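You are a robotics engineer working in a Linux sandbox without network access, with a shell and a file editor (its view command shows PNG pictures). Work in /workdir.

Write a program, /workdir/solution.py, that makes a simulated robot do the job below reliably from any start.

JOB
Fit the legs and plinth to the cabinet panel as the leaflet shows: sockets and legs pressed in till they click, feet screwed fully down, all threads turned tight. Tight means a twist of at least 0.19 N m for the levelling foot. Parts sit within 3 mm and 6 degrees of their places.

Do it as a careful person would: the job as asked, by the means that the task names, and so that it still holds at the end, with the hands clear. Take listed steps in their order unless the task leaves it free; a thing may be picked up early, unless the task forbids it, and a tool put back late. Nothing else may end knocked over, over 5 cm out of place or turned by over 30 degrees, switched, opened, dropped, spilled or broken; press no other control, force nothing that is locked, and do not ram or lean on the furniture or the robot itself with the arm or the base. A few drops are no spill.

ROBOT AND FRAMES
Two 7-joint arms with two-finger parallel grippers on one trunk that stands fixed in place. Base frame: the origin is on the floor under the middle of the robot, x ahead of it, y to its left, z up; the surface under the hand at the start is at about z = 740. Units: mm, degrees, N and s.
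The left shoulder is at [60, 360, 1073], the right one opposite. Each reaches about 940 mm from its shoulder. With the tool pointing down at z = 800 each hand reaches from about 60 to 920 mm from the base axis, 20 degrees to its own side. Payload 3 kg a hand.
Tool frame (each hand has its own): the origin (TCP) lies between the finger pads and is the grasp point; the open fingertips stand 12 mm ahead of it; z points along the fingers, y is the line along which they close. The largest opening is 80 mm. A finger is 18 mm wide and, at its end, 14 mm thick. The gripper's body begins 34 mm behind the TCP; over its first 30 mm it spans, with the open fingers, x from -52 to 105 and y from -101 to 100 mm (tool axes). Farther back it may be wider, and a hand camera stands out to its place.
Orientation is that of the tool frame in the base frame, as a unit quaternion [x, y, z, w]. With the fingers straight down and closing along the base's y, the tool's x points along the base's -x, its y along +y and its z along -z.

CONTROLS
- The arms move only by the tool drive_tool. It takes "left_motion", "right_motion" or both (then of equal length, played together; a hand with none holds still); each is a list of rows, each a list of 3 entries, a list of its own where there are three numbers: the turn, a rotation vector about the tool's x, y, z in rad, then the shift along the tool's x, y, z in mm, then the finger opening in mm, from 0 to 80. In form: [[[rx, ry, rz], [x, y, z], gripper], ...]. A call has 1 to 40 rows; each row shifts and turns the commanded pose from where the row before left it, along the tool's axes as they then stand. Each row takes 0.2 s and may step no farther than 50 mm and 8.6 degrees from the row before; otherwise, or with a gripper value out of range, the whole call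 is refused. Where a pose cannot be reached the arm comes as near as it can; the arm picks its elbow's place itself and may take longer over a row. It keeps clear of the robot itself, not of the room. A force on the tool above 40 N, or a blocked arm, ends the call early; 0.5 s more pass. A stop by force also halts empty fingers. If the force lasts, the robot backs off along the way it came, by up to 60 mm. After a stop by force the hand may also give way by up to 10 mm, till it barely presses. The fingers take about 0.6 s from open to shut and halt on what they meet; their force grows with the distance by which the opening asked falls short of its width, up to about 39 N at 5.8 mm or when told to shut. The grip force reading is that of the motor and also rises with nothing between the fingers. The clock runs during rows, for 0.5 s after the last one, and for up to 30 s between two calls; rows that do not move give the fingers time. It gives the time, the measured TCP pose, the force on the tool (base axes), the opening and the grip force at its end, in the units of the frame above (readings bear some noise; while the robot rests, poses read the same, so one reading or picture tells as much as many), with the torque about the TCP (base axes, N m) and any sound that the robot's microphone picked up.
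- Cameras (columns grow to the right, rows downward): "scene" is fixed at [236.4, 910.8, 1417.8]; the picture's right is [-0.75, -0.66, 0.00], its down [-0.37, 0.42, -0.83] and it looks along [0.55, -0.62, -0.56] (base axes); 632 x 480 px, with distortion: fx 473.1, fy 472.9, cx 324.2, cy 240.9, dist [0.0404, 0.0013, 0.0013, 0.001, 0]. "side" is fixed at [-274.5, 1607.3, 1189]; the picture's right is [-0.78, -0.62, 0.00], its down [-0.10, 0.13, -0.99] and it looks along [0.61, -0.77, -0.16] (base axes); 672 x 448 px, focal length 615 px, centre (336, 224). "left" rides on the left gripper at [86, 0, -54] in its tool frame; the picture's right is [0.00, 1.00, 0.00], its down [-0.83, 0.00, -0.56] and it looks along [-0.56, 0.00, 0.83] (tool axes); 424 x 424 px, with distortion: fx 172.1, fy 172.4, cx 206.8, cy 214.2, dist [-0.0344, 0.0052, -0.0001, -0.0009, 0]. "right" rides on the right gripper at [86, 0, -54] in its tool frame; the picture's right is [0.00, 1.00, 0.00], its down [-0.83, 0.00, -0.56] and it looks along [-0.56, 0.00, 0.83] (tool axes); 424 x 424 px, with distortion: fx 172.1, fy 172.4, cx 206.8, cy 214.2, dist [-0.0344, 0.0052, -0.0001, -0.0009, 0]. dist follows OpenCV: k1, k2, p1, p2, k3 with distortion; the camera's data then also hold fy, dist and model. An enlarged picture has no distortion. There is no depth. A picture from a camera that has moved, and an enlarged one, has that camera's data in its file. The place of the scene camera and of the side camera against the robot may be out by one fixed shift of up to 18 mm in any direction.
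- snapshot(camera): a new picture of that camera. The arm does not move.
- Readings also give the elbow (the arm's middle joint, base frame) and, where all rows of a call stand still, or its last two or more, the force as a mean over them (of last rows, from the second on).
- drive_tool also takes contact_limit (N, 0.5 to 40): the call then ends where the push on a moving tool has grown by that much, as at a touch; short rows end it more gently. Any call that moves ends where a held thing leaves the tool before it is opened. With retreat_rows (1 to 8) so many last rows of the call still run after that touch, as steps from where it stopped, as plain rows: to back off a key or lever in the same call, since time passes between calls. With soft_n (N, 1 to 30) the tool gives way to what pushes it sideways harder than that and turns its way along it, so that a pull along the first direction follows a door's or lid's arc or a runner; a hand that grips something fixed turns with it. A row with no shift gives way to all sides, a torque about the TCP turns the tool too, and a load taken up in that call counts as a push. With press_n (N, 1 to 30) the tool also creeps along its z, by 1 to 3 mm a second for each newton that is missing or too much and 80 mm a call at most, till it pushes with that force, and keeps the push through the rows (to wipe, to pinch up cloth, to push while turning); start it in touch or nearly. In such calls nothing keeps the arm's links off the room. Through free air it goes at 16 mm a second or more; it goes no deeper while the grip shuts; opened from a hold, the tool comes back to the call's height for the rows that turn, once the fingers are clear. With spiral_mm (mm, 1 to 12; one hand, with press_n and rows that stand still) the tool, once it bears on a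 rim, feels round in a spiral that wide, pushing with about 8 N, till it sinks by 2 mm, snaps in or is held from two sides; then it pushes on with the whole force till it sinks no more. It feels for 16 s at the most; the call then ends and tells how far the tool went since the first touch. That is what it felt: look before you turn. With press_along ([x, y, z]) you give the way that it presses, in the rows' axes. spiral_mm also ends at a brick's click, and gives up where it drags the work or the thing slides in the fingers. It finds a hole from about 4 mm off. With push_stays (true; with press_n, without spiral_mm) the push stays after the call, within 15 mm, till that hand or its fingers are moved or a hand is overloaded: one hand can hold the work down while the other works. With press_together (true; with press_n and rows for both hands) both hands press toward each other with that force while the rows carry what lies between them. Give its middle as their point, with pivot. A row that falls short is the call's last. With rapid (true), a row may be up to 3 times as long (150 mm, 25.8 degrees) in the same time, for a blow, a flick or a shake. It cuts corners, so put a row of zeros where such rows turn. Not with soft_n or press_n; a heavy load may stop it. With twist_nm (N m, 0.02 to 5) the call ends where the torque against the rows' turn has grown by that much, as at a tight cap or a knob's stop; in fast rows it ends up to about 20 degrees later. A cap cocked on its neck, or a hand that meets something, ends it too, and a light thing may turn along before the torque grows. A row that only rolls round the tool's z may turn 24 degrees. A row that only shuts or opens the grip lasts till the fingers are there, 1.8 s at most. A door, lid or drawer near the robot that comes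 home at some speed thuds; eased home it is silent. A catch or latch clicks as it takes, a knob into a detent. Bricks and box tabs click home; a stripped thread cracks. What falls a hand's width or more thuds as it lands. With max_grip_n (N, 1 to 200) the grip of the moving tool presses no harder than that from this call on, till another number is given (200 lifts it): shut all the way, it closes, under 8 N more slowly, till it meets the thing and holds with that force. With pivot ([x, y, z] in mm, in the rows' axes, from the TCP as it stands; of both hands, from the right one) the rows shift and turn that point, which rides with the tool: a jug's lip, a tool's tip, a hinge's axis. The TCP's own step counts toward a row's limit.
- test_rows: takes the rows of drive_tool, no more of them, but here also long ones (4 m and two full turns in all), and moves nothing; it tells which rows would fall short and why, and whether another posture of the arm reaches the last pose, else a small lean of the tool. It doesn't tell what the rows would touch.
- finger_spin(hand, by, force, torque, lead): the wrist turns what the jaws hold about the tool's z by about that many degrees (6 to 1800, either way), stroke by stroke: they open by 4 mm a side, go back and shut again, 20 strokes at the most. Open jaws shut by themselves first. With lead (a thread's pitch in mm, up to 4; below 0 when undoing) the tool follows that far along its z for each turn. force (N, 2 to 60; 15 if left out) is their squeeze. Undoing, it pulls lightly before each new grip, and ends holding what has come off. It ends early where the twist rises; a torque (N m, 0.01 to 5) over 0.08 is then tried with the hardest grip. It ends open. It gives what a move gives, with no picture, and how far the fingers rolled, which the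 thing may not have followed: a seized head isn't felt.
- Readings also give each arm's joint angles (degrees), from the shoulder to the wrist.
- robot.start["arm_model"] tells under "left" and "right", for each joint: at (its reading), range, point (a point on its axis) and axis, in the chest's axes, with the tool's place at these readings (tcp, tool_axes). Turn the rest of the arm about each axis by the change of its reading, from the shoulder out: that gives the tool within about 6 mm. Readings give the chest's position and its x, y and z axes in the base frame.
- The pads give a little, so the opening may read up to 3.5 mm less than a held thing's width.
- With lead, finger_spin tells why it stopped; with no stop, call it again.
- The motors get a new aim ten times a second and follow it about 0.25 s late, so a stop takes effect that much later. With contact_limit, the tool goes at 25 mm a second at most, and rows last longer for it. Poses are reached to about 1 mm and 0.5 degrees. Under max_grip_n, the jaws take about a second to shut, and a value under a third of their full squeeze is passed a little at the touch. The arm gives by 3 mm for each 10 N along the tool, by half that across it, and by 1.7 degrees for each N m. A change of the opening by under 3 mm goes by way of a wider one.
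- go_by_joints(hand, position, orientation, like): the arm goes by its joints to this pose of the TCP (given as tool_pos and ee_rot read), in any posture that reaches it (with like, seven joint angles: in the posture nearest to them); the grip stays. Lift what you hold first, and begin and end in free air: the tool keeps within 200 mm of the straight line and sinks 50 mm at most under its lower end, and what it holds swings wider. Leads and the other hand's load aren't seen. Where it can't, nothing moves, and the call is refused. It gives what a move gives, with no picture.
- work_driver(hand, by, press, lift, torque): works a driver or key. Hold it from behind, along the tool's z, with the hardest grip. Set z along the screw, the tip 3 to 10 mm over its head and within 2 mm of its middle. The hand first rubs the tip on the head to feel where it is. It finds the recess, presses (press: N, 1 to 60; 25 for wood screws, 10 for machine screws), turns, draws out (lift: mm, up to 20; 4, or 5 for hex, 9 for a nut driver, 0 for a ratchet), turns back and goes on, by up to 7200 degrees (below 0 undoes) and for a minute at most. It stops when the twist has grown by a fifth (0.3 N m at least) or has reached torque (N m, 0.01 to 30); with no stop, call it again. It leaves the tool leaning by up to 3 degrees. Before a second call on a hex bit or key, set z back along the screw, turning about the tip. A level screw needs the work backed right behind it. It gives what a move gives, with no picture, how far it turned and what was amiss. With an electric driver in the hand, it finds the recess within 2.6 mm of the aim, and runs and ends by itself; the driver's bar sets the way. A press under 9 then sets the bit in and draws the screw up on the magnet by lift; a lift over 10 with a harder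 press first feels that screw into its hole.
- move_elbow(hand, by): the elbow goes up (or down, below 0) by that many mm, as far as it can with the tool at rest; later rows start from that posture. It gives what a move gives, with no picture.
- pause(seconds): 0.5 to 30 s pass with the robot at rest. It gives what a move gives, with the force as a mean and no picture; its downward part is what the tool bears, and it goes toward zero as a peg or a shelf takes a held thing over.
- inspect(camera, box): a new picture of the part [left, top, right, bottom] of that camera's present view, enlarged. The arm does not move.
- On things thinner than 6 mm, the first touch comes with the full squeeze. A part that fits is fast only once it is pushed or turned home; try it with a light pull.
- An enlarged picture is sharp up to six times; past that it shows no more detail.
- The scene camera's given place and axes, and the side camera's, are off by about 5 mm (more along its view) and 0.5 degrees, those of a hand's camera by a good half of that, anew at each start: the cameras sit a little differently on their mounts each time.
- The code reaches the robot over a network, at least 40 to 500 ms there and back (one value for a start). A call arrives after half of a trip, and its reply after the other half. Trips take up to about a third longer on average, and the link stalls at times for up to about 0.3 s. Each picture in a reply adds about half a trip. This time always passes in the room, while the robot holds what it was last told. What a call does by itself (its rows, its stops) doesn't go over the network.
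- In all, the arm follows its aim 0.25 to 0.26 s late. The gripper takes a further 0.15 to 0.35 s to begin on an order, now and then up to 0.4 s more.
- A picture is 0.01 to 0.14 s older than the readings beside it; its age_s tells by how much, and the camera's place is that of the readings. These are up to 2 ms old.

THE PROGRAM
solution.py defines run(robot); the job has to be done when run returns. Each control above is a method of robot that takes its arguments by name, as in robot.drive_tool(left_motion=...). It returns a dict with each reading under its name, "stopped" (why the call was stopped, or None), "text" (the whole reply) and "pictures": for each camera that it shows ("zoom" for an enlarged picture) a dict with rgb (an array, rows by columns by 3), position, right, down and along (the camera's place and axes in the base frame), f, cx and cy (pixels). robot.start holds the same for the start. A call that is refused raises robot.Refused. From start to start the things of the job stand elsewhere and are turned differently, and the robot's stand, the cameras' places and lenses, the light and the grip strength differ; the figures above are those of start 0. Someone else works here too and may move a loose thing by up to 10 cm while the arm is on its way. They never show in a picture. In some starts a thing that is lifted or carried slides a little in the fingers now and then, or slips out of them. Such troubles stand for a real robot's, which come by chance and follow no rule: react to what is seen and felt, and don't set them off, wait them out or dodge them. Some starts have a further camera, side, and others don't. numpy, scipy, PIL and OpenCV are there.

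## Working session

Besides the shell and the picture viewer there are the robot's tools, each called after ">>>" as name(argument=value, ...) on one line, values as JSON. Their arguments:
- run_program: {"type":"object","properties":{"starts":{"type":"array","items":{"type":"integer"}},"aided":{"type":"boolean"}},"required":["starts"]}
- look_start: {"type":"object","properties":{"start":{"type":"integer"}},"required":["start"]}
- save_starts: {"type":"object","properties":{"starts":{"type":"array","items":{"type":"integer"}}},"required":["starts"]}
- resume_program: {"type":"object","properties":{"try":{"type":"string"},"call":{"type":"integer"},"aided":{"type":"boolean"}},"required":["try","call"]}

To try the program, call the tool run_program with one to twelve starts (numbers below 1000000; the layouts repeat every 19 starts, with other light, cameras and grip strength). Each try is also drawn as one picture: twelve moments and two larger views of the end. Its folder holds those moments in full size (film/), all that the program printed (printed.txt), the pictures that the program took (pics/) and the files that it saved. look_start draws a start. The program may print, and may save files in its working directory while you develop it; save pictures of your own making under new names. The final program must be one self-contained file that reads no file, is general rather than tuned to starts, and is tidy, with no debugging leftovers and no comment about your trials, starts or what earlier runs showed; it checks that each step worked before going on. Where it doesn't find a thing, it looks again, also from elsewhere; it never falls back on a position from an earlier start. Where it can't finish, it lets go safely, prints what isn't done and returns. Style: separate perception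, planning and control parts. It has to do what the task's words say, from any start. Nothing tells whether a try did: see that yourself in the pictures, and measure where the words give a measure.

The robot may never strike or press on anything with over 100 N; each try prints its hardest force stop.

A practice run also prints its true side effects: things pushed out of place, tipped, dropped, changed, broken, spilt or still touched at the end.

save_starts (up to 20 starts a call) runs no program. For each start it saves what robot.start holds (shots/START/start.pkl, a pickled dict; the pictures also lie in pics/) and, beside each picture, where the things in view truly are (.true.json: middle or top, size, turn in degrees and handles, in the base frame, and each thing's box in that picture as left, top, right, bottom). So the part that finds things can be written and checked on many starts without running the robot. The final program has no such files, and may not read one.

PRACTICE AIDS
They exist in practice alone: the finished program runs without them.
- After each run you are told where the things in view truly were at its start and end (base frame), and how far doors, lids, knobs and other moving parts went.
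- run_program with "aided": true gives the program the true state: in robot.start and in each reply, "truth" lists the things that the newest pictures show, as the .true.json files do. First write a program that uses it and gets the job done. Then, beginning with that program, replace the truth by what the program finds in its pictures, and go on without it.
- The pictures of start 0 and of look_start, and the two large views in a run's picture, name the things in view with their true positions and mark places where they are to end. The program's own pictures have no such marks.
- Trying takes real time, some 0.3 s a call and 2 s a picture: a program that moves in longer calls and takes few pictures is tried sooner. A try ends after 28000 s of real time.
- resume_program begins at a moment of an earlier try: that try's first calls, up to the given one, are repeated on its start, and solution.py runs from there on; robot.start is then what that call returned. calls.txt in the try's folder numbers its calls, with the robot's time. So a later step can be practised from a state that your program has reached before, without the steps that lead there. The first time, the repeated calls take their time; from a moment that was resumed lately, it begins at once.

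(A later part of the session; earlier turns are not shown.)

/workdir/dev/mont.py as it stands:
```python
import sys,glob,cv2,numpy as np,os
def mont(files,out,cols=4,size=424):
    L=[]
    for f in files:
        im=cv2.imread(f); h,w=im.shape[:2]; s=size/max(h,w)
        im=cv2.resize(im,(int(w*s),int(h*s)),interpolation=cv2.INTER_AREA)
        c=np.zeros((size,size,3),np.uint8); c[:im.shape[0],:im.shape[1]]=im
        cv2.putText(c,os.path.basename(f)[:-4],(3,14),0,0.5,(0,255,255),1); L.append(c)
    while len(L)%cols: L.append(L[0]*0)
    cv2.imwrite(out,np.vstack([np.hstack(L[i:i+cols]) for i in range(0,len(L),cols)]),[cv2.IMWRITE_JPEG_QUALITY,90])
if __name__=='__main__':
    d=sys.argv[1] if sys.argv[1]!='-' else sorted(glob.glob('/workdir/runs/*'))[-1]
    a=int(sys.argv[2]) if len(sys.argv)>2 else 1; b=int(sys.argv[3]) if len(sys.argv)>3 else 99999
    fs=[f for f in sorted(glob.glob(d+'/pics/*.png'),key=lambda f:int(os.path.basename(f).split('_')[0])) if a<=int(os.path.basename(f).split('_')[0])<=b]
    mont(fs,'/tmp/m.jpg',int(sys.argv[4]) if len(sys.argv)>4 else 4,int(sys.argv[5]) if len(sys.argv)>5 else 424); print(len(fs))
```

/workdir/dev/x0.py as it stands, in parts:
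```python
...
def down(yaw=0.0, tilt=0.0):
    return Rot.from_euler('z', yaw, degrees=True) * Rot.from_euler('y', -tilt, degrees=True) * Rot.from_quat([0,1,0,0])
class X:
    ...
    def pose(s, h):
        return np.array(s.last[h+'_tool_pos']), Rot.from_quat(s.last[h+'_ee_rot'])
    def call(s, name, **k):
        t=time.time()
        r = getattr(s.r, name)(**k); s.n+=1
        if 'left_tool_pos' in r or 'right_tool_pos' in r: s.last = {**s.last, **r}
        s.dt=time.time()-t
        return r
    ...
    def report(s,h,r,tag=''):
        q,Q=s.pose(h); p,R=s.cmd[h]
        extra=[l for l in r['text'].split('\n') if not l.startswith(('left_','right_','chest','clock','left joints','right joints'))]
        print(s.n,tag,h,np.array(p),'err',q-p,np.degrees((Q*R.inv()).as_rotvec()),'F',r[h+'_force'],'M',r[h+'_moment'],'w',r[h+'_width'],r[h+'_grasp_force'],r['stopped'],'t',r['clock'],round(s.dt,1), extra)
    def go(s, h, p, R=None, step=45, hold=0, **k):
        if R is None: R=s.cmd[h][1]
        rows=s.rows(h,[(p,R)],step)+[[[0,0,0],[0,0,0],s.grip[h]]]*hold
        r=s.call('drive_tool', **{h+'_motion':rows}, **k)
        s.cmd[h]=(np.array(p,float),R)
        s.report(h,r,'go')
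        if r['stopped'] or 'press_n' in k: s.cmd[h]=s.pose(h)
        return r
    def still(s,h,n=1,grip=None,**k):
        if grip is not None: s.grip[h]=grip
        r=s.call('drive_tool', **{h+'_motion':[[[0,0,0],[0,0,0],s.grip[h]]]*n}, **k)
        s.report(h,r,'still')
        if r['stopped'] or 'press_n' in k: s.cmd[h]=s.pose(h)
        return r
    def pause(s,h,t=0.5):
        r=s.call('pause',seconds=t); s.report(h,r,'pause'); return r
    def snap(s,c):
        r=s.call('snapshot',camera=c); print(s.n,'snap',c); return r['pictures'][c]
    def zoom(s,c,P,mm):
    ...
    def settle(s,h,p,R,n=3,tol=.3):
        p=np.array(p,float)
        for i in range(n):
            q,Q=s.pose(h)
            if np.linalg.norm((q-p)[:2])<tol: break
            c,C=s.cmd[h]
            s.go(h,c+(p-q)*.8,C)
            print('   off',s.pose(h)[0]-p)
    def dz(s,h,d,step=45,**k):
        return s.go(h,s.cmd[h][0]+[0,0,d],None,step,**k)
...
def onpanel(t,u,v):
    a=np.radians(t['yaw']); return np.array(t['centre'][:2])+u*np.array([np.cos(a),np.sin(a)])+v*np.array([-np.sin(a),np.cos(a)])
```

>>> run_program(starts=[0], aided=true)

```text
start 0: the program ran to its end; ended at 34 s after 32 calls; force stops 0; side effects: none; picture: runs/005_start0/film.png
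truly, at the start (base frame, mm): cabinet bottom panel middle [765.0, 187.0, 749.0], turned -80.0 degrees; plinth clip middle [579.0, -23.0, 749.0], turned -91.0 degrees; plinth clip middle [586.0, -149.0, 749.0], turned -93.0 degrees; cabinet plinth middle [732.0, -207.0, 816.0], turned -90.0 degrees; leg socket middle [611.0, 430.0, 767.0], turned -90.0 degrees; leg tube middle [613.0, 530.0, 806.0], turned -90.0 degrees; levelling foot middle [697.0, -37.0, 762.0], turned -77.0 degrees; leg socket middle [695.0, 430.0, 767.0], turned -90.0 degrees; leg tube middle [689.0, 530.0, 806.0], turned -90.0 degrees; levelling foot middle [711.0, -141.0, 762.0], turned -85.0 degrees; leg socket middle [779.0, 430.0, 767.0], turned -90.0 degrees; leg tube middle [765.0, 530.0, 806.0], turned -90.0 degrees; levelling foot middle [842.0, -39.0, 762.0], turned -101.0 degrees; leg socket middle [863.0, 430.0, 767.0], turned -90.0 degrees; leg tube middle [841.0, 530.0, 806.0], turned -90.0 degrees; levelling foot middle [821.0, -125.0, 762.0], turned -77.0 degrees
truly, at the end (base frame, mm): cabinet bottom panel middle [766.0, 188.0, 749.0], turned -81.0 degrees; plinth clip middle [579.0, -23.0, 749.0], turned -91.0 degrees; plinth clip middle [586.0, -149.0, 749.0], turned -93.0 degrees; cabinet plinth middle [732.0, -207.0, 816.0], turned -90.0 degrees; leg socket middle [669.0, 278.0, 768.0], turned -81.0 degrees; leg tube middle [613.0, 530.0, 806.0], turned -90.0 degrees; levelling foot middle [697.0, -37.0, 762.0], turned -77.0 degrees; leg socket middle [695.0, 430.0, 767.0], turned -90.0 degrees; leg tube middle [689.0, 530.0, 806.0], turned -90.0 degrees; levelling foot middle [711.0, -141.0, 762.0], turned -85.0 degrees; leg socket middle [779.0, 430.0, 767.0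], turned -90.0 degrees; leg tube middle [765.0, 530.0, 806.0], turned -90.0 degrees; levelling foot middle [842.0, -39.0, 762.0], turned -101.0 degrees; leg socket middle [863.0, 430.0, 767.0], turned -90.0 degrees; leg tube middle [841.0, 530.0, 806.0], turned -90.0 degrees; levelling foot middle [821.0, -125.0, 762.0], turned -77.0 degrees
80.0 0 [754.0, 795.0] {}
  truth leg socket [695.0, 430.0, 767.0] -90.0 0 [747.0, 788.0] {}
  truth leg socket [779.0, 430.0, 767.0] -90.0 0 [747.0, 788.0] {}
  truth leg socket [863.0, 430.0, 767.0] -90.0 0 [747.0, 788.0] {}
23 still left [668.5 276.8 792.7] err [ 0.4 -0.2 -1.1] [-0.07 -0.09 -0.16] F [-4.0, -1.2, 8.0] M [-0.02, 0.12, -0.21] w 33.1 39.3 None t 23.6 2.7 []
24 still left [668.9 276.6 791.6] err [ 0.1 -0.1 -5.2] [0.16 0.01 0.  ] F [-5.4, -1.0, 13.8] M [-0.01, 0.22, -0.22] w 33.1 39.1 None t 25.4 2.4 ['heard: snap']
25 still left [669.  276.5 786.4] err [ 0.  -0.1 -0.6] [-0.15 -0.18  0.16] F [-12.4, 0.4, 28.0] M [0.03, 0.29, -0.17] w 33.1 38.9 None t 28.1 4.1 []
  truth cabinet bottom panel [765.0, 188.0, 749.0] -80.0 0 [740.0, 758.0] {}
  truth plinth clip [579.0, -23.0, 749.0] -91.0 0 [740.0, 758.0] {}
  truth plinth clip [586.0, -149.0, 749.0] -93.0 0 [740.0, 758.0] {}
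  truth cabinet plinth [732.0, -207.0, 816.0] -90.0 0 [746.0, 886.0] {}
  truth leg socket [669.0, 278.0, 767.0] -80.0 0 [747.0, 788.0] {}
  truth leg tube [613.0, 530.0, 806.0] -90.0 0 [745.0, 868.0] {}
  truth levelling foot [697.0, -37.0, 762.0] -77.0 0 [740.0, 784.0] {}
  truth leg socket [695.0, 430.0, 767.0] -90.0 0 [747.0, 788.0] {}
  truth leg tube [689.0, 530.0, 806.0] -90.0 0 [745.0, 868.0] {}
  truth levelling foot [711.0, -141.0, 762.0] -85.0 0 [740.0, 784.0] {}
  truth leg socket [779.0, 430.0, 767.0] -90.0 0 [747.0, 788.0] {}
  truth leg tube [765.0, 530.0, 806.0] -90.0 0 [745.0, 868.0] {}
  truth levelling foot [842.0, -39.0, 762.0] -101.0 0 [740.0, 784.0] {}
  truth leg socket [863.0, 430.0, 767.0] -90.0 0 [747.0, 788.0] {}
  truth leg tube [841.0, 530.0, 806.0] -90.0 0 [745.0, 868.0] {}
  truth levelling foot [821.0, -125.0, 762.0] -77.0 0 [740.0, 784.0] {}
27 snap left
28 zoom left [np.float64(667.8086729263287), np.float64(277.49776760593966), 770] 2.67 times; it has an f, cx and cy of its own 1.6
29 still left [669.  276.4 785.8] err [0.8 0.9 0.1] [ 0.07  0.09 -0.32] F [-0.9, -0.3, 0.6] M [-0.03, 0.01, 0.03] w 56.3 0.1 None t 31.3 2.4 []
30 go left [669.  276.4 905.8] err [ -0.5   2.  -15.2] [0.07 0.09 0.16] F [1.1, -0.8, -0.2] M [-0.03, 0.03, -0.01] w 56.3 0.2 None t 32.6 0.6 []
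31 snap left
  truth leg socket [669.0, 278.0, 768.0] -81.0 0 [747.0, 788.0] {}
  truth leg socket [695.0, 430.0, 767.0] -90.0 0 [747.0, 788.0] {}
  truth leg socket [779.0, 430.0, 767.0] -90.0 0 [747.0, 788.0] {}
  truth leg socket [863.0, 430.0, 767.0] -90.0 0 [747.0, 788.0] {}
```

```bash
cd /workdir; d=$(ls -d runs/* | tail -1); cat $d/printed.txt | grep -v 'levelling\|clip\|tube'; python3 dev/mont.py - 1 999 5 380
```

```text
1 go left [611. 430. 940.] err [-2.2  0.  -1. ] [-0.   -0.    0.16] F [-0.6, -0.5, 0.3] M [0.02, -0.04, 0.02] w 56.2 0.0 None t 3.1 1.1 []
2 go left [611. 430. 810.] err [-1.   1.7  0.9] [ 0.    0.   -0.08] F [-0.4, -1.0, 1.2] M [0.02, 0.01, 0.01] w 56.2 0.0 None t 4.5 0.6 []
3 go left [611.8  428.64 809.28] err [-0.6   1.46  0.12] [ 0.    0.   -0.08] F [0.0, 0.2, 0.3] M [0.01, 0.0, -0.02] w 56.2 0.0 None t 5.4 0.4 []
   off [ 0.2  0.1 -0.6]
4 go left [611.8  428.64 787.28] err [ 0.    0.46 -0.78] [ 0.    0.   -0.08] F [0.4, -0.6, 0.7] M [0.01, 0.02, -0.01] w 56.2 0.1 None t 7.0 1.0 []
5 still left [611.8  428.64 787.28] err [ 0.    0.36 -1.18] [ 0.16 -0.   -0.08] F [0.4, 0.2, -0.5] M [0.01, 0.01, 0.0] w 33.1 39.6 None t 8.8 1.0 []
6 snap left
7 go left [611.8  428.64 817.28] err [ 0.   -0.64 -1.28] [ 0.16 -0.   -0.08] F [0.7, 0.3, 0.2] M [-0.01, -0.03, -0.01] w 33.1 39.6 None t 10.5 1.2 []
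8 go left [611.8  428.64 917.28] err [-2.    0.86  0.22] [ 0.16 -0.   -0.08] F [-0.3, 0.1, -1.5] M [0.0, 0.0, -0.02] w 33.1 39.2 None t 11.8 0.9 []
9 snap left
10 zoom left [609.8 429.5 902.5] 2.65 times; it has an f, cx and cy of its own 0.8
11 zoom scene [609.8 429.5 902.5] 6.76 times; it has an f, cx and cy of its own 1.6
12 zoom side [609.8 429.5 902.5] 7.34 times; it has an f, cx and cy of its own 1.7
  truth leg socket [610.0, 430.0, 899.0] -90.0 0 [879.0, 920.0] {}
  truth leg socket [695.0, 430.0, 767.0] -90.0 0 [747.0, 788.0] {}
  truth leg socket [779.0, 430.0, 767.0] -90.0 0 [747.0, 788.0] {}
  truth leg socket [863.0, 430.0, 767.0] -90.0 0 [747.0, 788.0] {}
14 go left [667.81 277.5  900.  ] err [-0.31 -1.4  -0.1 ] [ 0.25 -0.06  0.14] F [-0.5, -0.9, 0.6] M [-0.05, -0.01, 0.0] w 33.1 39.0 None t 15.2 1.1 []
15 go left [667.81 277.5  806.  ] err [-0.41 -0.3   0.9 ] [ 0.25 -0.06 -0.02] F [0.2, -0.5, 0.3] M [0.0, -0.03, 0.02] w 33.1 38.8 None t 16.5 0.9 []
16 go left [668.14 277.74 805.28] err [-0.24  0.16  0.72] [ 0.25 -0.06 -0.02] F [-0.4, -0.3, -0.7] M [-0.02, 0.0, -0.02] w 33.1 39.1 None t 17.4 0.8 []
   off [0.09 0.4  0.  ]
17 go left [668.06 277.41 805.28] err [-0.06  0.49  1.22] [ 0.25 -0.06  0.14] F [-0.6, 0.8, 1.0] M [0.0, -0.03, 0.03] w 33.1 39.6 None t 18.4 0.7 []
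   off [0.19 0.4  0.5 ]
18 go left [667.91 277.09 804.88] err [0.19 0.81 0.32] [ 0.25 -0.06 -0.02] F [0.2, 0.2, 0.0] M [0.02, -0.02, -0.01] w 33.1 39.2 None t 19.3 1.2 []
   off [ 0.29  0.4  -0.8 ]
19 snap left
20 zoom left [np.float64(667.8086729263287), np.float64(277.49776760593966), 770] 3.00 times; it has an f, cx and cy of its own 0.9
21 go left [667.91 277.09 779.88] err [ 0.59 -0.29 12.82] [ 0.16  0.01 -0.18] F [0.0, -0.5, -5.4] M [-0.02, 0.01, -0.13] w 33.1 38.6 stopped in row 4 (left hand): the force on the tool changed by as much as was asked; the commanded pose now lies on the row's line, as far along as the tool got t 21.5 2.0 ["stopped in row 4 (left hand): the force on the tool changed by as much as was asked; the commanded pose now lies on the row's line, as far along as the tool got"]
  truth leg socket [669.0, 278.0, 774.0] -80.0 0 [754.0, 795.0] {}
  truth leg socket [695.0, 430.0, 767.0] -90.0 0 [747.0, 788.0] {}
  truth leg socket [779.0, 430.0, 767.0] -90.0 0 [747.0, 788.0] {}
  truth leg socket [863.0, 430.0, 767.0] -90.0 0 [747.0, 788.0] {}
23 still left [668.5 276.8 792.7] err [ 0.4 -0.2 -1.1] [-0.07 -0.09 -0.16] F [-4.0, -1.2, 8.0] M [-0.02, 0.12, -0.21] w 33.1 39.3 None t 23.6 2.7 []
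24 still left [668.9 276.6 791.6] err [ 0.1 -0.1 -5.2] [0.16 0.01 0.  ] F [-5.4, -1.0, 13.8] M [-0.01, 0.22, -0.22] w 33.1 39.1 None t 25.4 2.4 ['heard: snap']
25 still left [669.  276.5 786.4] err [ 0.  -0.1 -0.6] [-0.15 -0.18  0.16] F [-12.4, 0.4, 28.0] M [0.03, 0.29, -0.17] w 33.1 38.9 None t 28.1 4.1 []
  truth cabinet bottom panel [765.0, 188.0, 749.0] -80.0 0 [740.0, 758.0] {}
  truth cabinet plinth [732.0, -207.0, 816.0] -90.0 0 [746.0, 886.0] {}
  truth leg socket [669.0, 278.0, 767.0] -80.0 0 [747.0, 788.0] {}
  truth leg socket [695.0, 430.0, 767.0] -90.0 0 [747.0, 788.0] {}
  truth leg socket [779.0, 430.0, 767.0] -90.0 0 [747.0, 788.0] {}
  truth leg socket [863.0, 430.0, 767.0] -90.0 0 [747.0, 788.0] {}
27 snap left
28 zoom left [np.float64(667.8086729263287), np.float64(277.49776760593966), 770] 2.67 times; it has an f, cx and cy of its own 1.6
29 still left [669.  276.4 785.8] err [0.8 0.9 0.1] [ 0.07  0.09 -0.32] F [-0.9, -0.3, 0.6] M [-0.03, 0.01, 0.03] w 56.3 0.1 None t 31.3 2.4 []
30 go left [669.  276.4 905.8] err [ -0.5   2.  -15.2] [0.07 0.09 0.16] F [1.1, -0.8, -0.2] M [-0.03, 0.03, -0.01] w 56.3 0.2 None t 32.6 0.6 []
31 snap left
  truth leg socket [669.0, 278.0, 768.0] -81.0 0 [747.0, 788.0] {}
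  truth leg socket [695.0, 430.0, 767.0] -90.0 0 [747.0, 788.0] {}
  truth leg socket [779.0, 430.0, 767.0] -90.0 0 [747.0, 788.0] {}
  truth leg socket [863.0, 430.0, 767.0] -90.0 0 [747.0, 788.0] {}
14
```

View /tmp/m.jpg

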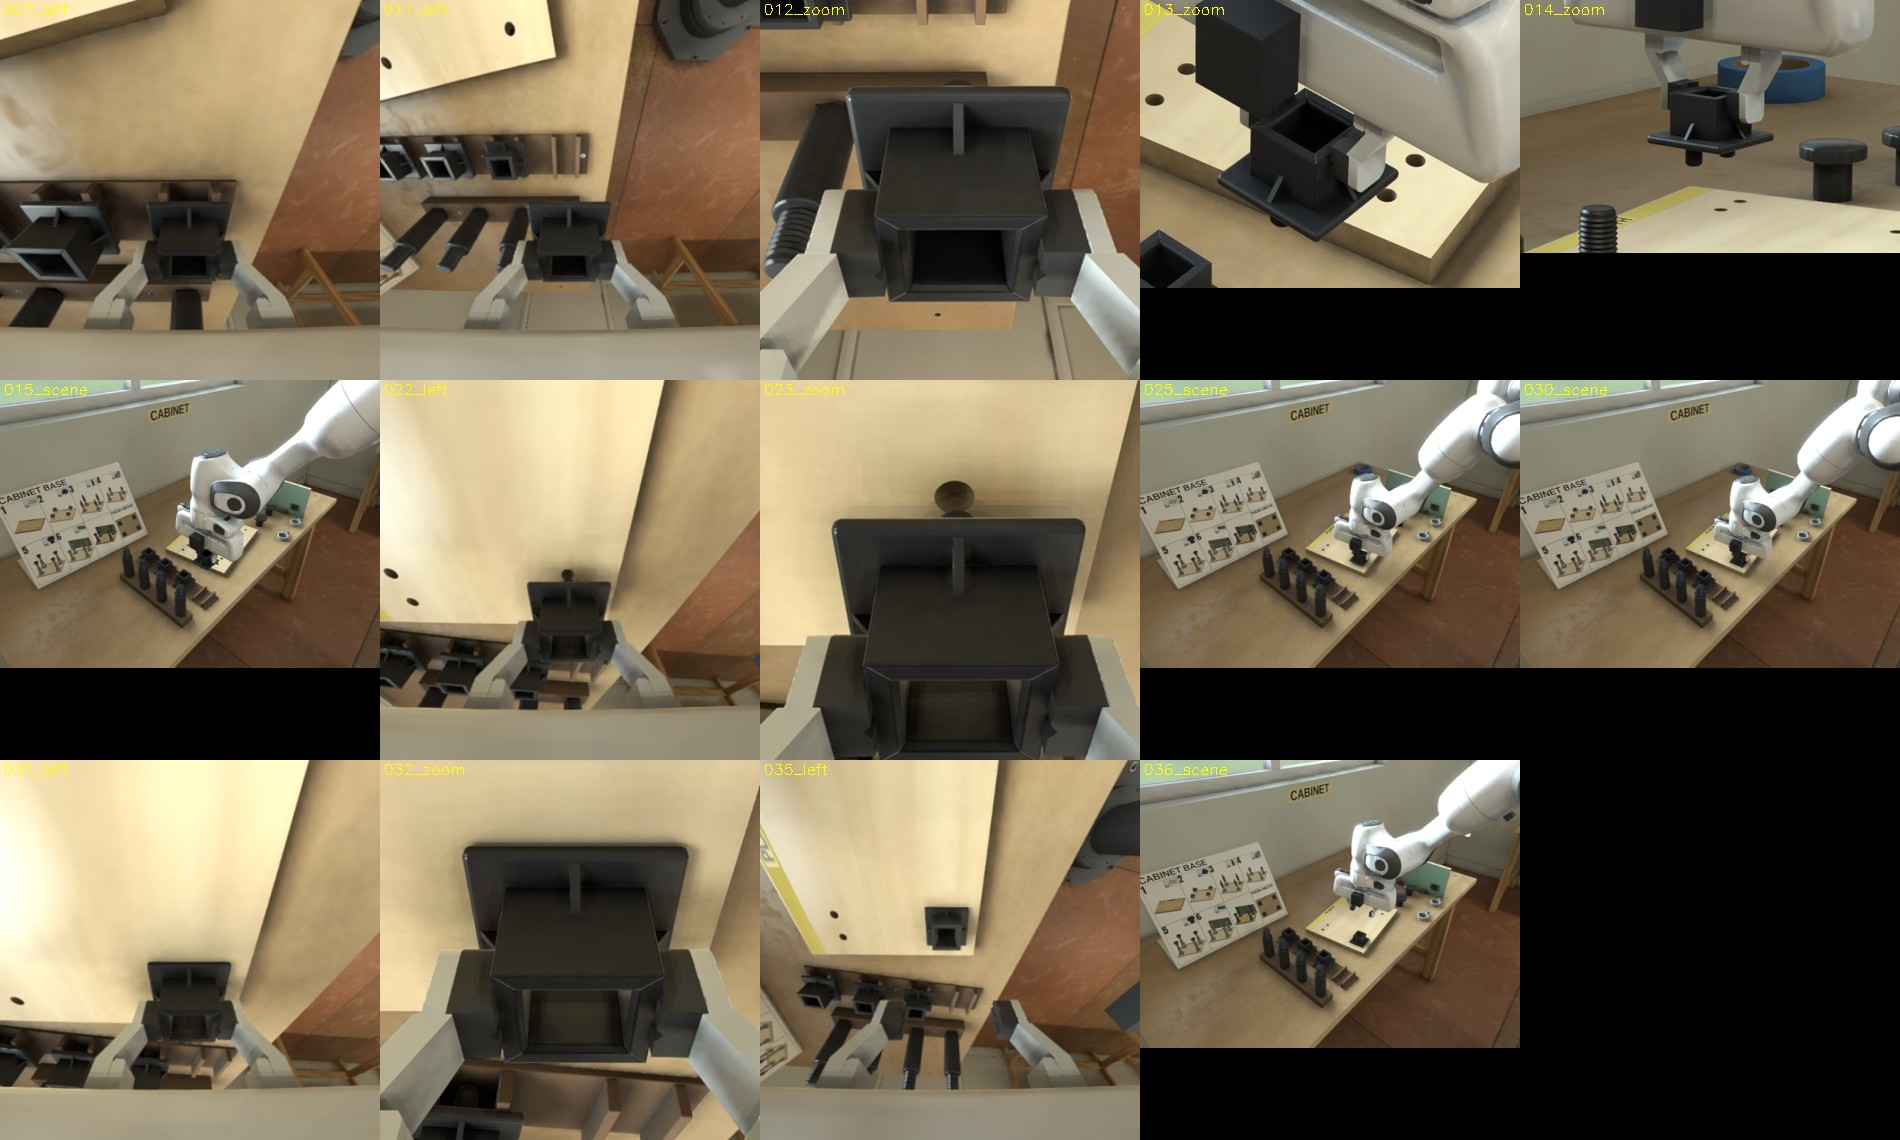

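```bash
cd /workdir; cat runs/005_start0/pics/035_left.json; echo;  cat runs/005_start0/pics/031_left.json; cd dev; cat > e1.py <<'EOF'
def run(robot):
    x=X(robot); L='left'; x.grip[L]=0
    print(robot.start['text']); print(list(robot.start))
    x.pause(L); x.pause(L)
    x.still(L,1,grip=56)
    x.pause(L)
    x.dz(L,20,10); x.pause(L)
    x.dz(L,100); x.pause(L)
    x.dz(L,-100); x.pause(L)
    x.dz(L,120); x.pause(L)
EOF
cat x0.py e1.py > ../solution.py; cat ../runs/005_start0/calls.txt | tail -12
```

```text
{"position": [683.1, 193.1, 944.6], "right": [-0.9848, -0.1737, -0.0033], "down": [-0.1454, 0.8139, 0.5625], "along": [-0.095, 0.5544, -0.8268], "f": 172.1, "cx": 206.8, "cy": 214.2, "fy": 172.4, "dist": [-0.0344, 0.0052, -0.0001, -0.0009, 0], "model": "radial", "age_s": 0.023}
{"position": [683.2, 191.3, 839.5], "right": [-0.9856, -0.169, -0.0031], "down": [-0.1415, 0.8144, 0.5628], "along": [-0.0926, 0.5552, -0.8266], "f": 172.1, "cx": 206.8, "cy": 214.2, "fy": 172.4, "dist": [-0.0344, 0.0052, -0.0001, -0.0009, 0], "model": "radial", "age_s": 0.047}21 21.5 s drive_tool
22 21.8 s snapshot
23 23.6 s drive_tool
24 25.4 s drive_tool
25 28.1 s drive_tool
26 28.3 s snapshot
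27 28.7 s snapshot
28 29.0 s inspect
29 31.3 s drive_tool
30 32.6 s drive_tool
31 32.8 s snapshot
32 33.2 s snapshot
```

>>> resume_program(try="runs/005_start0", call=25)

```text
start 0: the program ran to its end; ended at 44 s after 12 calls; force stops 0; side effects: none; picture: runs/006_start0/film.png
truly, at the start (base frame, mm): cabinet bottom panel middle [765.0, 187.0, 749.0], turned -80.0 degrees; plinth clip middle [579.0, -23.0, 749.0], turned -91.0 degrees; plinth clip middle [586.0, -149.0, 749.0], turned -93.0 degrees; cabinet plinth middle [732.0, -207.0, 816.0], turned -90.0 degrees; leg socket middle [611.0, 430.0, 767.0], turned -90.0 degrees; leg tube middle [613.0, 530.0, 806.0], turned -90.0 degrees; levelling foot middle [697.0, -37.0, 762.0], turned -77.0 degrees; leg socket middle [695.0, 430.0, 767.0], turned -90.0 degrees; leg tube middle [689.0, 530.0, 806.0], turned -90.0 degrees; levelling foot middle [711.0, -141.0, 762.0], turned -85.0 degrees; leg socket middle [779.0, 430.0, 767.0], turned -90.0 degrees; leg tube middle [765.0, 530.0, 806.0], turned -90.0 degrees; levelling foot middle [842.0, -39.0, 762.0], turned -101.0 degrees; leg socket middle [863.0, 430.0, 767.0], turned -90.0 degrees; leg tube middle [841.0, 530.0, 806.0], turned -90.0 degrees; levelling foot middle [821.0, -125.0, 762.0], turned -77.0 degrees
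truly, at the end (base frame, mm): cabinet bottom panel middle [765.0, 188.0, 749.0], turned -80.0 degrees; plinth clip middle [579.0, -23.0, 749.0], turned -91.0 degrees; plinth clip middle [586.0, -149.0, 749.0], turned -93.0 degrees; cabinet plinth middle [732.0, -207.0, 816.0], turned -90.0 degrees; leg socket middle [669.0, 278.0, 768.0], turned -80.0 degrees; leg tube middle [613.0, 530.0, 806.0], turned -90.0 degrees; levelling foot middle [697.0, -37.0, 762.0], turned -77.0 degrees; leg socket middle [695.0, 430.0, 767.0], turned -90.0 degrees; leg tube middle [689.0, 530.0, 806.0], turned -90.0 degrees; levelling foot middle [711.0, -141.0, 762.0], turned -85.0 degrees; leg socket middle [779.0, 430.0, 767.0], turned -90.0 degrees; leg tube middle [765.0, 530.0, 806.0], turned -90.0 degrees; levelling foot middle [842.0, -39.0, 762.0], turned -101.0 degrees; leg socket middle [863.0, 430.0, 767.0], turned -90.0 degrees; leg tube middle [841.0, 530.0, 806.0], turned -90.0 degrees; levelling foot middle [821.0, -125.0, 762.0], turned -77.0 degrees
0.02, -0.01, -0.03]
right_width: 79.9
right_grasp_force: 0.1
right_joint angles: [14.0, -7.1, 5.8, 127.0, 0.8, 60.1, 19.3]
right_elbow: [96.6, -340.7, 1397.5]
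left joints allow a turn about the tool's z of: [350.0, -40.0]
chest position: [-0.8, -0.1, 1073.1]
chest axes: [[1.0, 0.0, 0.0009], [0.0, 1.0, 0.0003], [-0.0009, -0.0003, 1.0]]
['stopped', 'text', 'clock', 'left_tool_pos', 'left_ee_rot', 'left_force', 'left_mean force', 'left_moment', 'left_width', 'left_grasp_force', 'left_joint angles', 'left_elbow', 'right_tool_pos', 'right_ee_rot', 'right_force', 'right_mean force', 'right_moment', 'right_width', 'right_grasp_force', 'right_joint angles', 'right_elbow', "left joints allow a turn about the tool's z of", 'chest position', 'chest axes', 'pictures', 'arm_model']
1 pause left [669.  276.6 786.4] err [0. 0. 0.] [0. 0. 0.] F [-11.7, 0.5, 30.1] M [0.09, 0.3, -0.13] w 33.5 39.8 None t 28.4 2.7 []
2 pause left [669.  276.6 786.4] err [0. 0. 0.] [0. 0. 0.] F [-11.6, 0.1, 30.0] M [0.04, 0.31, -0.18] w 33.5 39.2 None t 29.6 3.2 []
3 still left [669.  276.6 786.4] err [0.3 0.5 0. ] [ 0.    0.   -0.16] F [0.3, 0.1, -0.1] M [0.0, 0.0, -0.04] w 56.0 0.1 None t 31.8 3.6 []
4 pause left [669.  276.6 786.4] err [0.3 0.4 0. ] [ 0.    0.   -0.16] F [-0.7, -0.1, -0.9] M [0.0, 0.0, 0.03] w 56.0 0.1 None t 33.1 0.8 []
5 go left [669.  276.6 806.4] err [ -0.5   0.9 -15. ] [-0.19  0.31  0.16] F [0.2, -0.2, -0.5] M [0.0, -0.02, 0.01] w 56.0 0.0 None t 34.5 0.8 []
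6 pause left [669.  276.6 806.4] err [ -0.5   1.  -15. ] [-0.28  0.38  0.16] F [0.1, -1.2, 0.9] M [0.0, -0.02, -0.01] w 56.0 0.0 None t 35.7 1.1 []
7 go left [669.  276.6 906.4] err [  0.8  -0.1 -15.4] [-0.28  0.38  0.16] F [0.8, 0.6, -0.2] M [0.01, 0.0, 0.01] w 56.0 0.0 None t 37.1 0.8 []
8 pause left [669.  276.6 906.4] err [  0.7  -0.2 -14.7] [-0.28  0.38  0.16] F [-0.6, 0.2, 0.4] M [0.03, 0.0, -0.02] w 56.0 0.0 None t 38.3 0.8 []
9 go left [669.  276.6 806.4] err [ -1.1   0.2 -14.6] [-0.19  0.31  0.16] F [0.3, -0.1, 0.2] M [0.0, -0.01, -0.02] w 56.0 0.1 None t 39.8 0.8 []
10 pause left [669.  276.6 806.4] err [ -1.    0.2 -15.8] [-0.28  0.38  0.16] F [0.2, 0.6, 0.2] M [-0.02, -0.01, 0.01] w 56.0 0.0 None t 41.0 1.1 []
11 go left [669.  276.6 926.4] err [ -0.1  -0.3 -15.1] [-0.28  0.38  0.16] F [0.9, -0.3, -1.0] M [-0.01, -0.02, 0.0] w 56.0 0.1 None t 42.4 0.8 []
12 pause left [669.  276.6 926.4] err [ -0.4  -0.3 -14.6] [-0.28  0.38  0.16] F [0.7, -0.4, 0.3] M [0.01, -0.02, -0.01] w 56.0 0.0 None t 43.6 0.9 []
```

```bash
cd /workdir/dev; cat >> x0.py <<'EOF'
def sync(x,h): x.cmd[h]=x.pose(h)
def near(T,p): return min(T,key=lambda t:np.linalg.norm(np.array(t['centre'][:2])-p[:2]))
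def quiet(x,name):
    r=x.call('snapshot',camera='scene'); return [t for t in r['truth'] if name in t['name']]
def show(x,name,p):
    t=near(quiet(x,name),np.array(p)); print('   TRUTH',t['name'],t['centre'],t['yaw'],t['tilt'],t['foot_top_z']); return t
EOF
sed -i "s/extra=\[l for l in r\['text'\].split('\\\\n') if not l.startswith(('left_'/extra=[l[:230] for l in r['text'].split('\\\\n') if not l.startswith(('stopped','left_'/; s/r\['stopped'\],'t'/(r['stopped'] or '')[:230],'t'/" x0.py
cat > e1.py <<'EOF'
def run(robot):
    x=X(robot); L='left'
    pn=[t for t in robot.start['truth'] if 'panel' in t['name']][0]
    for sx,u in ((611,-106),(695,106)):
        x.grip[L]=56
        x.go(L,[sx,430,940],down(90))
        x.go(L,[sx,430,810]); x.settle(L,[sx,430,810],down(90),2)
        x.dz(L,-22,10,contact_limit=8)
        x.still(L,1,grip=0)
        x.dz(L,30,10); x.dz(L,100)
        t=onpanel(pn,u,62); R=down(90+pn['yaw']+90)
        x.go(L,[*t,900],R); x.go(L,[*t,806],R); x.settle(L,[*t,806],R,2)
        x.dz(L,-25,5,contact_limit=5)
        x.still(L,10,press_n=25)
        x.still(L,1,grip=56)
        x.dz(L,160); sync(x,L)
        s=show(x,'socket',t)
        pn=show(x,'panel',t)
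    for sx,u,gz in ((613,-106,838),(689,106,853)):
        x.grip[L]=56
        x.go(L,[sx,530,960],down(0))
        x.go(L,[sx,530,885]); x.settle(L,[sx,530,885],down(0),2)
        x.dz(L,gz-885,10,contact_limit=8)
        x.still(L,1,grip=0)
        x.dz(L,40,10); x.dz(L,110)
        x.snap(L); x.zoom(L,x.pose(L)[0]+[0,0,-50],140); x.zoom('side',x.pose(L)[0]+[0,0,-50],200)
        t=onpanel(pn,u,62); R=down(pn['yaw']+90)
        x.go(L,[*t,gz+150],R); x.go(L,[*t,gz+55],R); x.settle(L,[*t,gz+55],R,2)
        x.zoom(L,[*t,790],90); show(x,'tube',t)
        x.dz(L,-45,5,contact_limit=5)
        show(x,'tube',t)
        x.still(L,8,press_n=15)
        x.still(L,8,press_n=22)
        x.still(L,8,press_n=30)
        x.still(L,1,grip=56)
        x.dz(L,120); sync(x,L)
        s=show(x,'tube',t)
        pn=show(x,'panel',t)
EOF
cat x0.py e1.py > ../solution.py
```

```text
(no output)
```

>>> run_program(starts=[9], aided=true)

```text
start 9: the program ran to its end; ended at 118 s after 86 calls; force stops 0; side effects: none; picture: runs/007_start9/film.png
truly, at the start (base frame, mm): cabinet bottom panel middle [717.0, 208.0, 749.0], turned -101.0 degrees; plinth clip middle [634.0, -14.0, 749.0], turned -93.0 degrees; plinth clip middle [616.0, -117.0, 749.0], turned -91.0 degrees; cabinet plinth middle [732.0, -207.0, 816.0], turned -90.0 degrees; leg socket middle [611.0, 430.0, 767.0], turned -90.0 degrees; leg tube middle [613.0, 530.0, 806.0], turned -90.0 degrees; levelling foot middle [718.0, -20.0, 762.0], turned -92.0 degrees; leg socket middle [695.0, 430.0, 767.0], turned -90.0 degrees; leg tube middle [689.0, 530.0, 806.0], turned -90.0 degrees; levelling foot middle [696.0, -131.0, 762.0], turned -105.0 degrees; leg socket middle [779.0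, 430.0, 767.0], turned -90.0 degrees; leg tube middle [765.0, 530.0, 806.0], turned -90.0 degrees; levelling foot middle [792.0, -14.0, 762.0], turned -84.0 degrees; leg socket middle [863.0, 430.0, 767.0], turned -90.0 degrees; leg tube middle [841.0, 530.0, 806.0], turned -90.0 degrees; levelling foot middle [887.0, -17.0, 762.0], turned -94.0 degrees
truly, at the end (base frame, mm): cabinet bottom panel middle [718.0, 208.0, 749.0], turned -101.0 degrees; plinth clip middle [634.0, -14.0, 749.0], turned -93.0 degrees; plinth clip middle [616.0, -117.0, 749.0], turned -91.0 degrees; cabinet plinth middle [732.0, -207.0, 816.0], turned -90.0 degrees; leg socket middle [800.0, 299.0, 769.0], turned -101.0 degrees; leg tube middle [802.0, 299.0, 831.0], turned -101.0 degrees; levelling foot middle [718.0, -20.0, 762.0], turned -92.0 degrees; leg socket middle [759.0, 93.0, 768.0], turned -101.0 degrees; leg tube middle [760.0, 92.0, 830.0], turned -101.0 degrees; levelling foot middle [696.0, -131.0, 762.0], turned -105.0 degrees; leg socket middle [779.0, 430.0, 767.0], turned -90.0 degrees; leg tube middle [765.0, 530.0, 806.0], turned -90.0 degrees; levelling foot middle [792.0, -14.0, 762.0], turned -84.0 degrees; leg socket middle [863.0, 430.0, 767.0], turned -90.0 degrees; leg tube middle [841.0, 530.0, 806.0], turned -90.0 degrees; levelling foot middle [887.0, -17.0, 762.0], turned -94.0 degrees
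0.46] [ 0.23  0.11 -0.23] F [0.3, 0.7, -0.2] M [0.01, -0.03, 0.0] w 21.1 25.5  t 94.5 1.5 []
68 go left [ 690.2   530.56 1001.64] err [-1.8  -1.76  2.86] [ 0.23  0.11 -0.23] F [0.5, 0.6, -0.1] M [-0.01, 0.03, 0.03] w 21.1 25.0  t 95.9 1.7 []
69 snap left
70 zoom left [688.4 528.8 954.5] 2.32 times; it has an f, cx and cy of its own 1.1
71 zoom side [688.4 528.8 954.5] 3.93 times; it has an f, cx and cy of its own 1.0
72 go left [ 758.64   92.12 1003.  ] err [-1.24  0.98 -2.1 ] [ 0.25  0.21 -0.02] F [-0.6, 0.2, -0.2] M [-0.07, 0.01, -0.01] w 21.1 24.7  t 99.6 2.6 []
73 go left [758.64  92.12 908.  ] err [ 0.36  1.88 -2.3 ] [ 0.01  0.11 -0.02] F [0.1, 0.3, -0.6] M [-0.01, 0.02, 0.03] w 21.1 24.6  t 100.9 1.6 []
74 go left [758.34  90.61 909.84] err [-0.84  1.39 -2.14] [ 0.02  0.23 -0.02] F [0.0, -0.1, -0.3] M [0.03, 0.01, -0.01] w 21.1 24.5  t 101.8 1.2 []
   off [-1.14 -0.12 -0.3 ]
75 go left [759.25  90.71 910.08] err [-0.45  0.59 -1.28] [ 0.02  0.23 -0.14] F [0.0, -1.1, -0.5] M [-0.01, 0.0, 0.0] w 21.1 25.4  t 102.7 1.1 []
   off [ 0.16 -0.82  0.8 ]
76 zoom left [np.float64(758.6351318638415), np.float64(92.11736084120183), 790] 5.20 times; it has an f, cx and cy of its own 1.0
   TRUTH leg tube [759.0, 92.0, 863.0] -101.0 0 [801.0, 924.0]
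78 go left [759.25  90.71 865.08] err [-0.95  1.29 10.62] [ 0.13  0.1  -0.14] F [0.9, 1.0, -2.5] M [0.06, -0.1, -0.01] w 21.1 25.5 stopped in row 8 (left hand): the force on the tool changed by as much as was asked; the commanded pose now lies on the row's line, as far along as the tool got t 105.7 3.6 ['heard: snap']
   TRUTH leg tube [758.0, 92.0, 830.0] -101.0 0 [768.0, 891.0]
80 still left [758.3  92.  875.7] err [ 0.6 -0.3  0.2] [-0.02 -0.23  0.11] F [-4.3, 4.0, 13.5] M [0.07, 0.06, -0.02] w 21.1 24.8  t 108.4 4.8 []
81 still left [758.9  91.7 875.9] err [ 0.5 -0.1 -0.1] [-0.15 -0.33 -0.  ] F [-5.9, 5.3, 20.5] M [0.07, 0.04, -0.01] w 21.1 24.9  t 110.8 4.1 []
82 still left [759.4  91.6 875.8] err [ 0.7 -0.1  0. ] [-0.01 -0.11  0.  ] F [-9.2, 5.4, 30.2] M [0.11, 0.1, 0.01] w 21.1 25.2  t 113.1 3.0 []
83 still left [760.1  91.5 875.8] err [0.6 0.3 0.1] [-0.11  0.01  0.11] F [0.1, -0.5, 0.1] M [-0.02, -0.02, -0.02] w 56.4 0.0  t 115.5 4.0 []
84 go left [760.1  91.5 995.8] err [ -2.5   2.7 -16.7] [0.17 0.56 0.11] F [-0.4, -0.2, -0.2] M [-0.04, 0.04, 0.01] w 56.4 0.0  t 116.9 0.6 []
   TRUTH leg tube [760.0, 92.0, 830.0] -101.0 1 [768.0, 892.0]
   TRUTH cabinet bottom panel [718.0, 208.0, 749.0] -101.0 0 [740.0, 758.0]
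```

```bash
cd /workdir; d=$(ls -d runs/* | tail -1); cat $d/printed.txt | grep 'TRUTH\|still\|stopped' | cut -c1-220; rm $d/pics/*scene.png; python3 dev/mont.py - 1 999 4 400
```

```text
6 still left [611.64 427.6  790.08] err [-0.04  0.3   1.42] [-0. -0.  0.] F [0.7, -0.4, 0.4] M [-0.02, 0.01, 0.03] w 33.0 25.3  t 9.3 1.2 []
13 go left [796.55 301.38 779.24] err [ 1.15 -0.78 22.96] [-0.25 -0.06  0.29] F [-0.6, 1.3, 0.3] M [0.01, -0.03, 0.01] w 33.0 24.9 stopped in row 2 (left hand): the force on the tool changed by as much as was asked; the 
14 still left [797.7 300.6 802.2] err [ 1.9 -0.5 -0.6] [ 0.06 -0.25 -0.09] F [-7.4, 0.3, 25.3] M [0.01, 0.25, -0.02] w 33.0 24.9  t 20.9 3.8 []
15 still left [799.6 300.1 801.6] err [0.6 0.4 0.1] [0. 0. 0.] F [0.2, -0.1, 0.5] M [-0.02, -0.03, 0.01] w 56.0 0.1  t 23.3 3.0 []
   TRUTH leg socket [800.0, 303.0, 779.0] -101.0 0 [758.0, 799.0]
   TRUTH cabinet bottom panel [717.0, 208.0, 749.0] -101.0 0 [740.0, 758.0]
24 still left [695.24 429.84 789.44] err [-0.54  1.36 -1.44] [-0.08 -0.08  0.  ] F [0.1, 0.4, -0.2] M [-0.01, 0.02, 0.03] w 33.4 25.0  t 33.5 1.9 []
29 go left [757.64  92.12 781.  ] err [ 0.56  1.88 16.1 ] [-0.21 -0.47 -0.03] F [2.0, 0.8, 0.9] M [0.07, -0.09, 0.0] w 33.5 24.8 stopped in row 4 (left hand): the force on the tool changed by as much as was asked; the co
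30 still left [758.2  94.  797.1] err [ 0.   0.  -9.4] [-0.07  0.09 -0.  ] F [-7.2, 6.5, 25.1] M [0.02, 0.21, 0.01] w 33.5 25.3  t 44.0 6.9 ['heard: snap']
31 still left [758.2  94.  787.7] err [-0.3  0.   0. ] [-0.09 -0.07 -0.  ] F [-0.4, -0.9, -0.7] M [-0.01, 0.04, 0.02] w 56.5 0.1  t 46.1 3.7 []
   TRUTH leg socket [758.0, 93.0, 768.0] -101.0 0 [747.0, 788.0]
   TRUTH cabinet bottom panel [717.0, 208.0, 749.0] -101.0 0 [740.0, 758.0]
40 still left [609.64 531.28 840.48] err [ 2.06 -1.78  0.12] [-0.23  0.   -0.23] F [0.0, -0.9, 0.6] M [0.01, -0.02, -0.01] w 31.0 24.5  t 58.3 1.0 []
   TRUTH leg tube [799.0, 299.0, 858.0] -101.0 0 [797.0, 920.0]
52 go left [796.23 298.9  846.88] err [ 2.27 -0.1  22.82] [-0.2   0.36  0.09] F [0.9, 0.4, -4.9] M [0.04, -0.01, 0.04] w 31.0 24.9 stopped in row 7 (left hand): the force on the tool changed by as much as was asked; the 
   TRUTH leg tube [799.0, 299.0, 835.0] -101.0 1 [773.0, 897.0]
54 still left [798.5 298.8 869.7] err [ 2.6 -0.5 -1.9] [-0.09 -0.91  0.  ] F [0.3, 0.3, 14.2] M [-0.05, 0.02, 0.0] w 31.0 24.6  t 74.1 3.8 []
55 still left [801.1 298.3 867.8] err [ 0.1  0.6 -3.1] [-0.01 -0.11  0.13] F [-3.8, 1.6, 22.5] M [0.02, 0.05, -0.01] w 31.2 24.5  t 76.5 4.1 ['heard: snap']
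56 still left [801.2 298.9 864.7] err [ 0.3 -0.2 -1.7] [-0.03 -0.34 -0.12] F [-4.8, 0.5, 29.3] M [0.0, 0.0, -0.01] w 31.1 24.9  t 78.8 4.4 []
57 still left [801.5 298.7 863. ] err [0.9 0.  0. ] [ 0.   -0.   -0.11] F [0.6, -1.1, 0.0] M [0.01, -0.01, -0.01] w 56.0 0.1  t 81.0 3.9 []
   TRUTH leg tube [802.0, 299.0, 831.0] -101.0 2 [769.0, 893.0]
   TRUTH cabinet bottom panel [718.0, 208.0, 749.0] -101.0 0 [740.0, 758.0]
66 still left [690.2  530.56 851.64] err [-1.1  -1.26  1.06] [ 0.23  0.11 -0.23] F [0.3, 0.4, 0.8] M [0.02, 0.0, 0.01] w 21.1 24.8  t 92.9 1.1 []
   TRUTH leg tube [759.0, 92.0, 863.0] -101.0 0 [801.0, 924.0]
78 go left [759.25  90.71 865.08] err [-0.95  1.29 10.62] [ 0.13  0.1  -0.14] F [0.9, 1.0, -2.5] M [0.06, -0.1, -0.01] w 21.1 25.5 stopped in row 8 (left hand): the force on the tool changed by as much as was asked; the 
   TRUTH leg tube [758.0, 92.0, 830.0] -101.0 0 [768.0, 891.0]
80 still left [758.3  92.  875.7] err [ 0.6 -0.3  0.2] [-0.02 -0.23  0.11] F [-4.3, 4.0, 13.5] M [0.07, 0.06, -0.02] w 21.1 24.8  t 108.4 4.8 []
81 still left [758.9  91.7 875.9] err [ 0.5 -0.1 -0.1] [-0.15 -0.33 -0.  ] F [-5.9, 5.3, 20.5] M [0.07, 0.04, -0.01] w 21.1 24.9  t 110.8 4.1 []
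82 still left [759.4  91.6 875.8] err [ 0.7 -0.1  0. ] [-0.01 -0.11  0.  ] F [-9.2, 5.4, 30.2] M [0.11, 0.1, 0.01] w 21.1 25.2  t 113.1 3.0 []
83 still left [760.1  91.5 875.8] err [0.6 0.3 0.1] [-0.11  0.01  0.11] F [0.1, -0.5, 0.1] M [-0.02, -0.02, -0.02] w 56.4 0.0  t 115.5 4.0 []
   TRUTH leg tube [760.0, 92.0, 830.0] -101.0 1 [768.0, 892.0]
   TRUTH cabinet bottom panel [718.0, 208.0, 749.0] -101.0 0 [740.0, 758.0]
8
```

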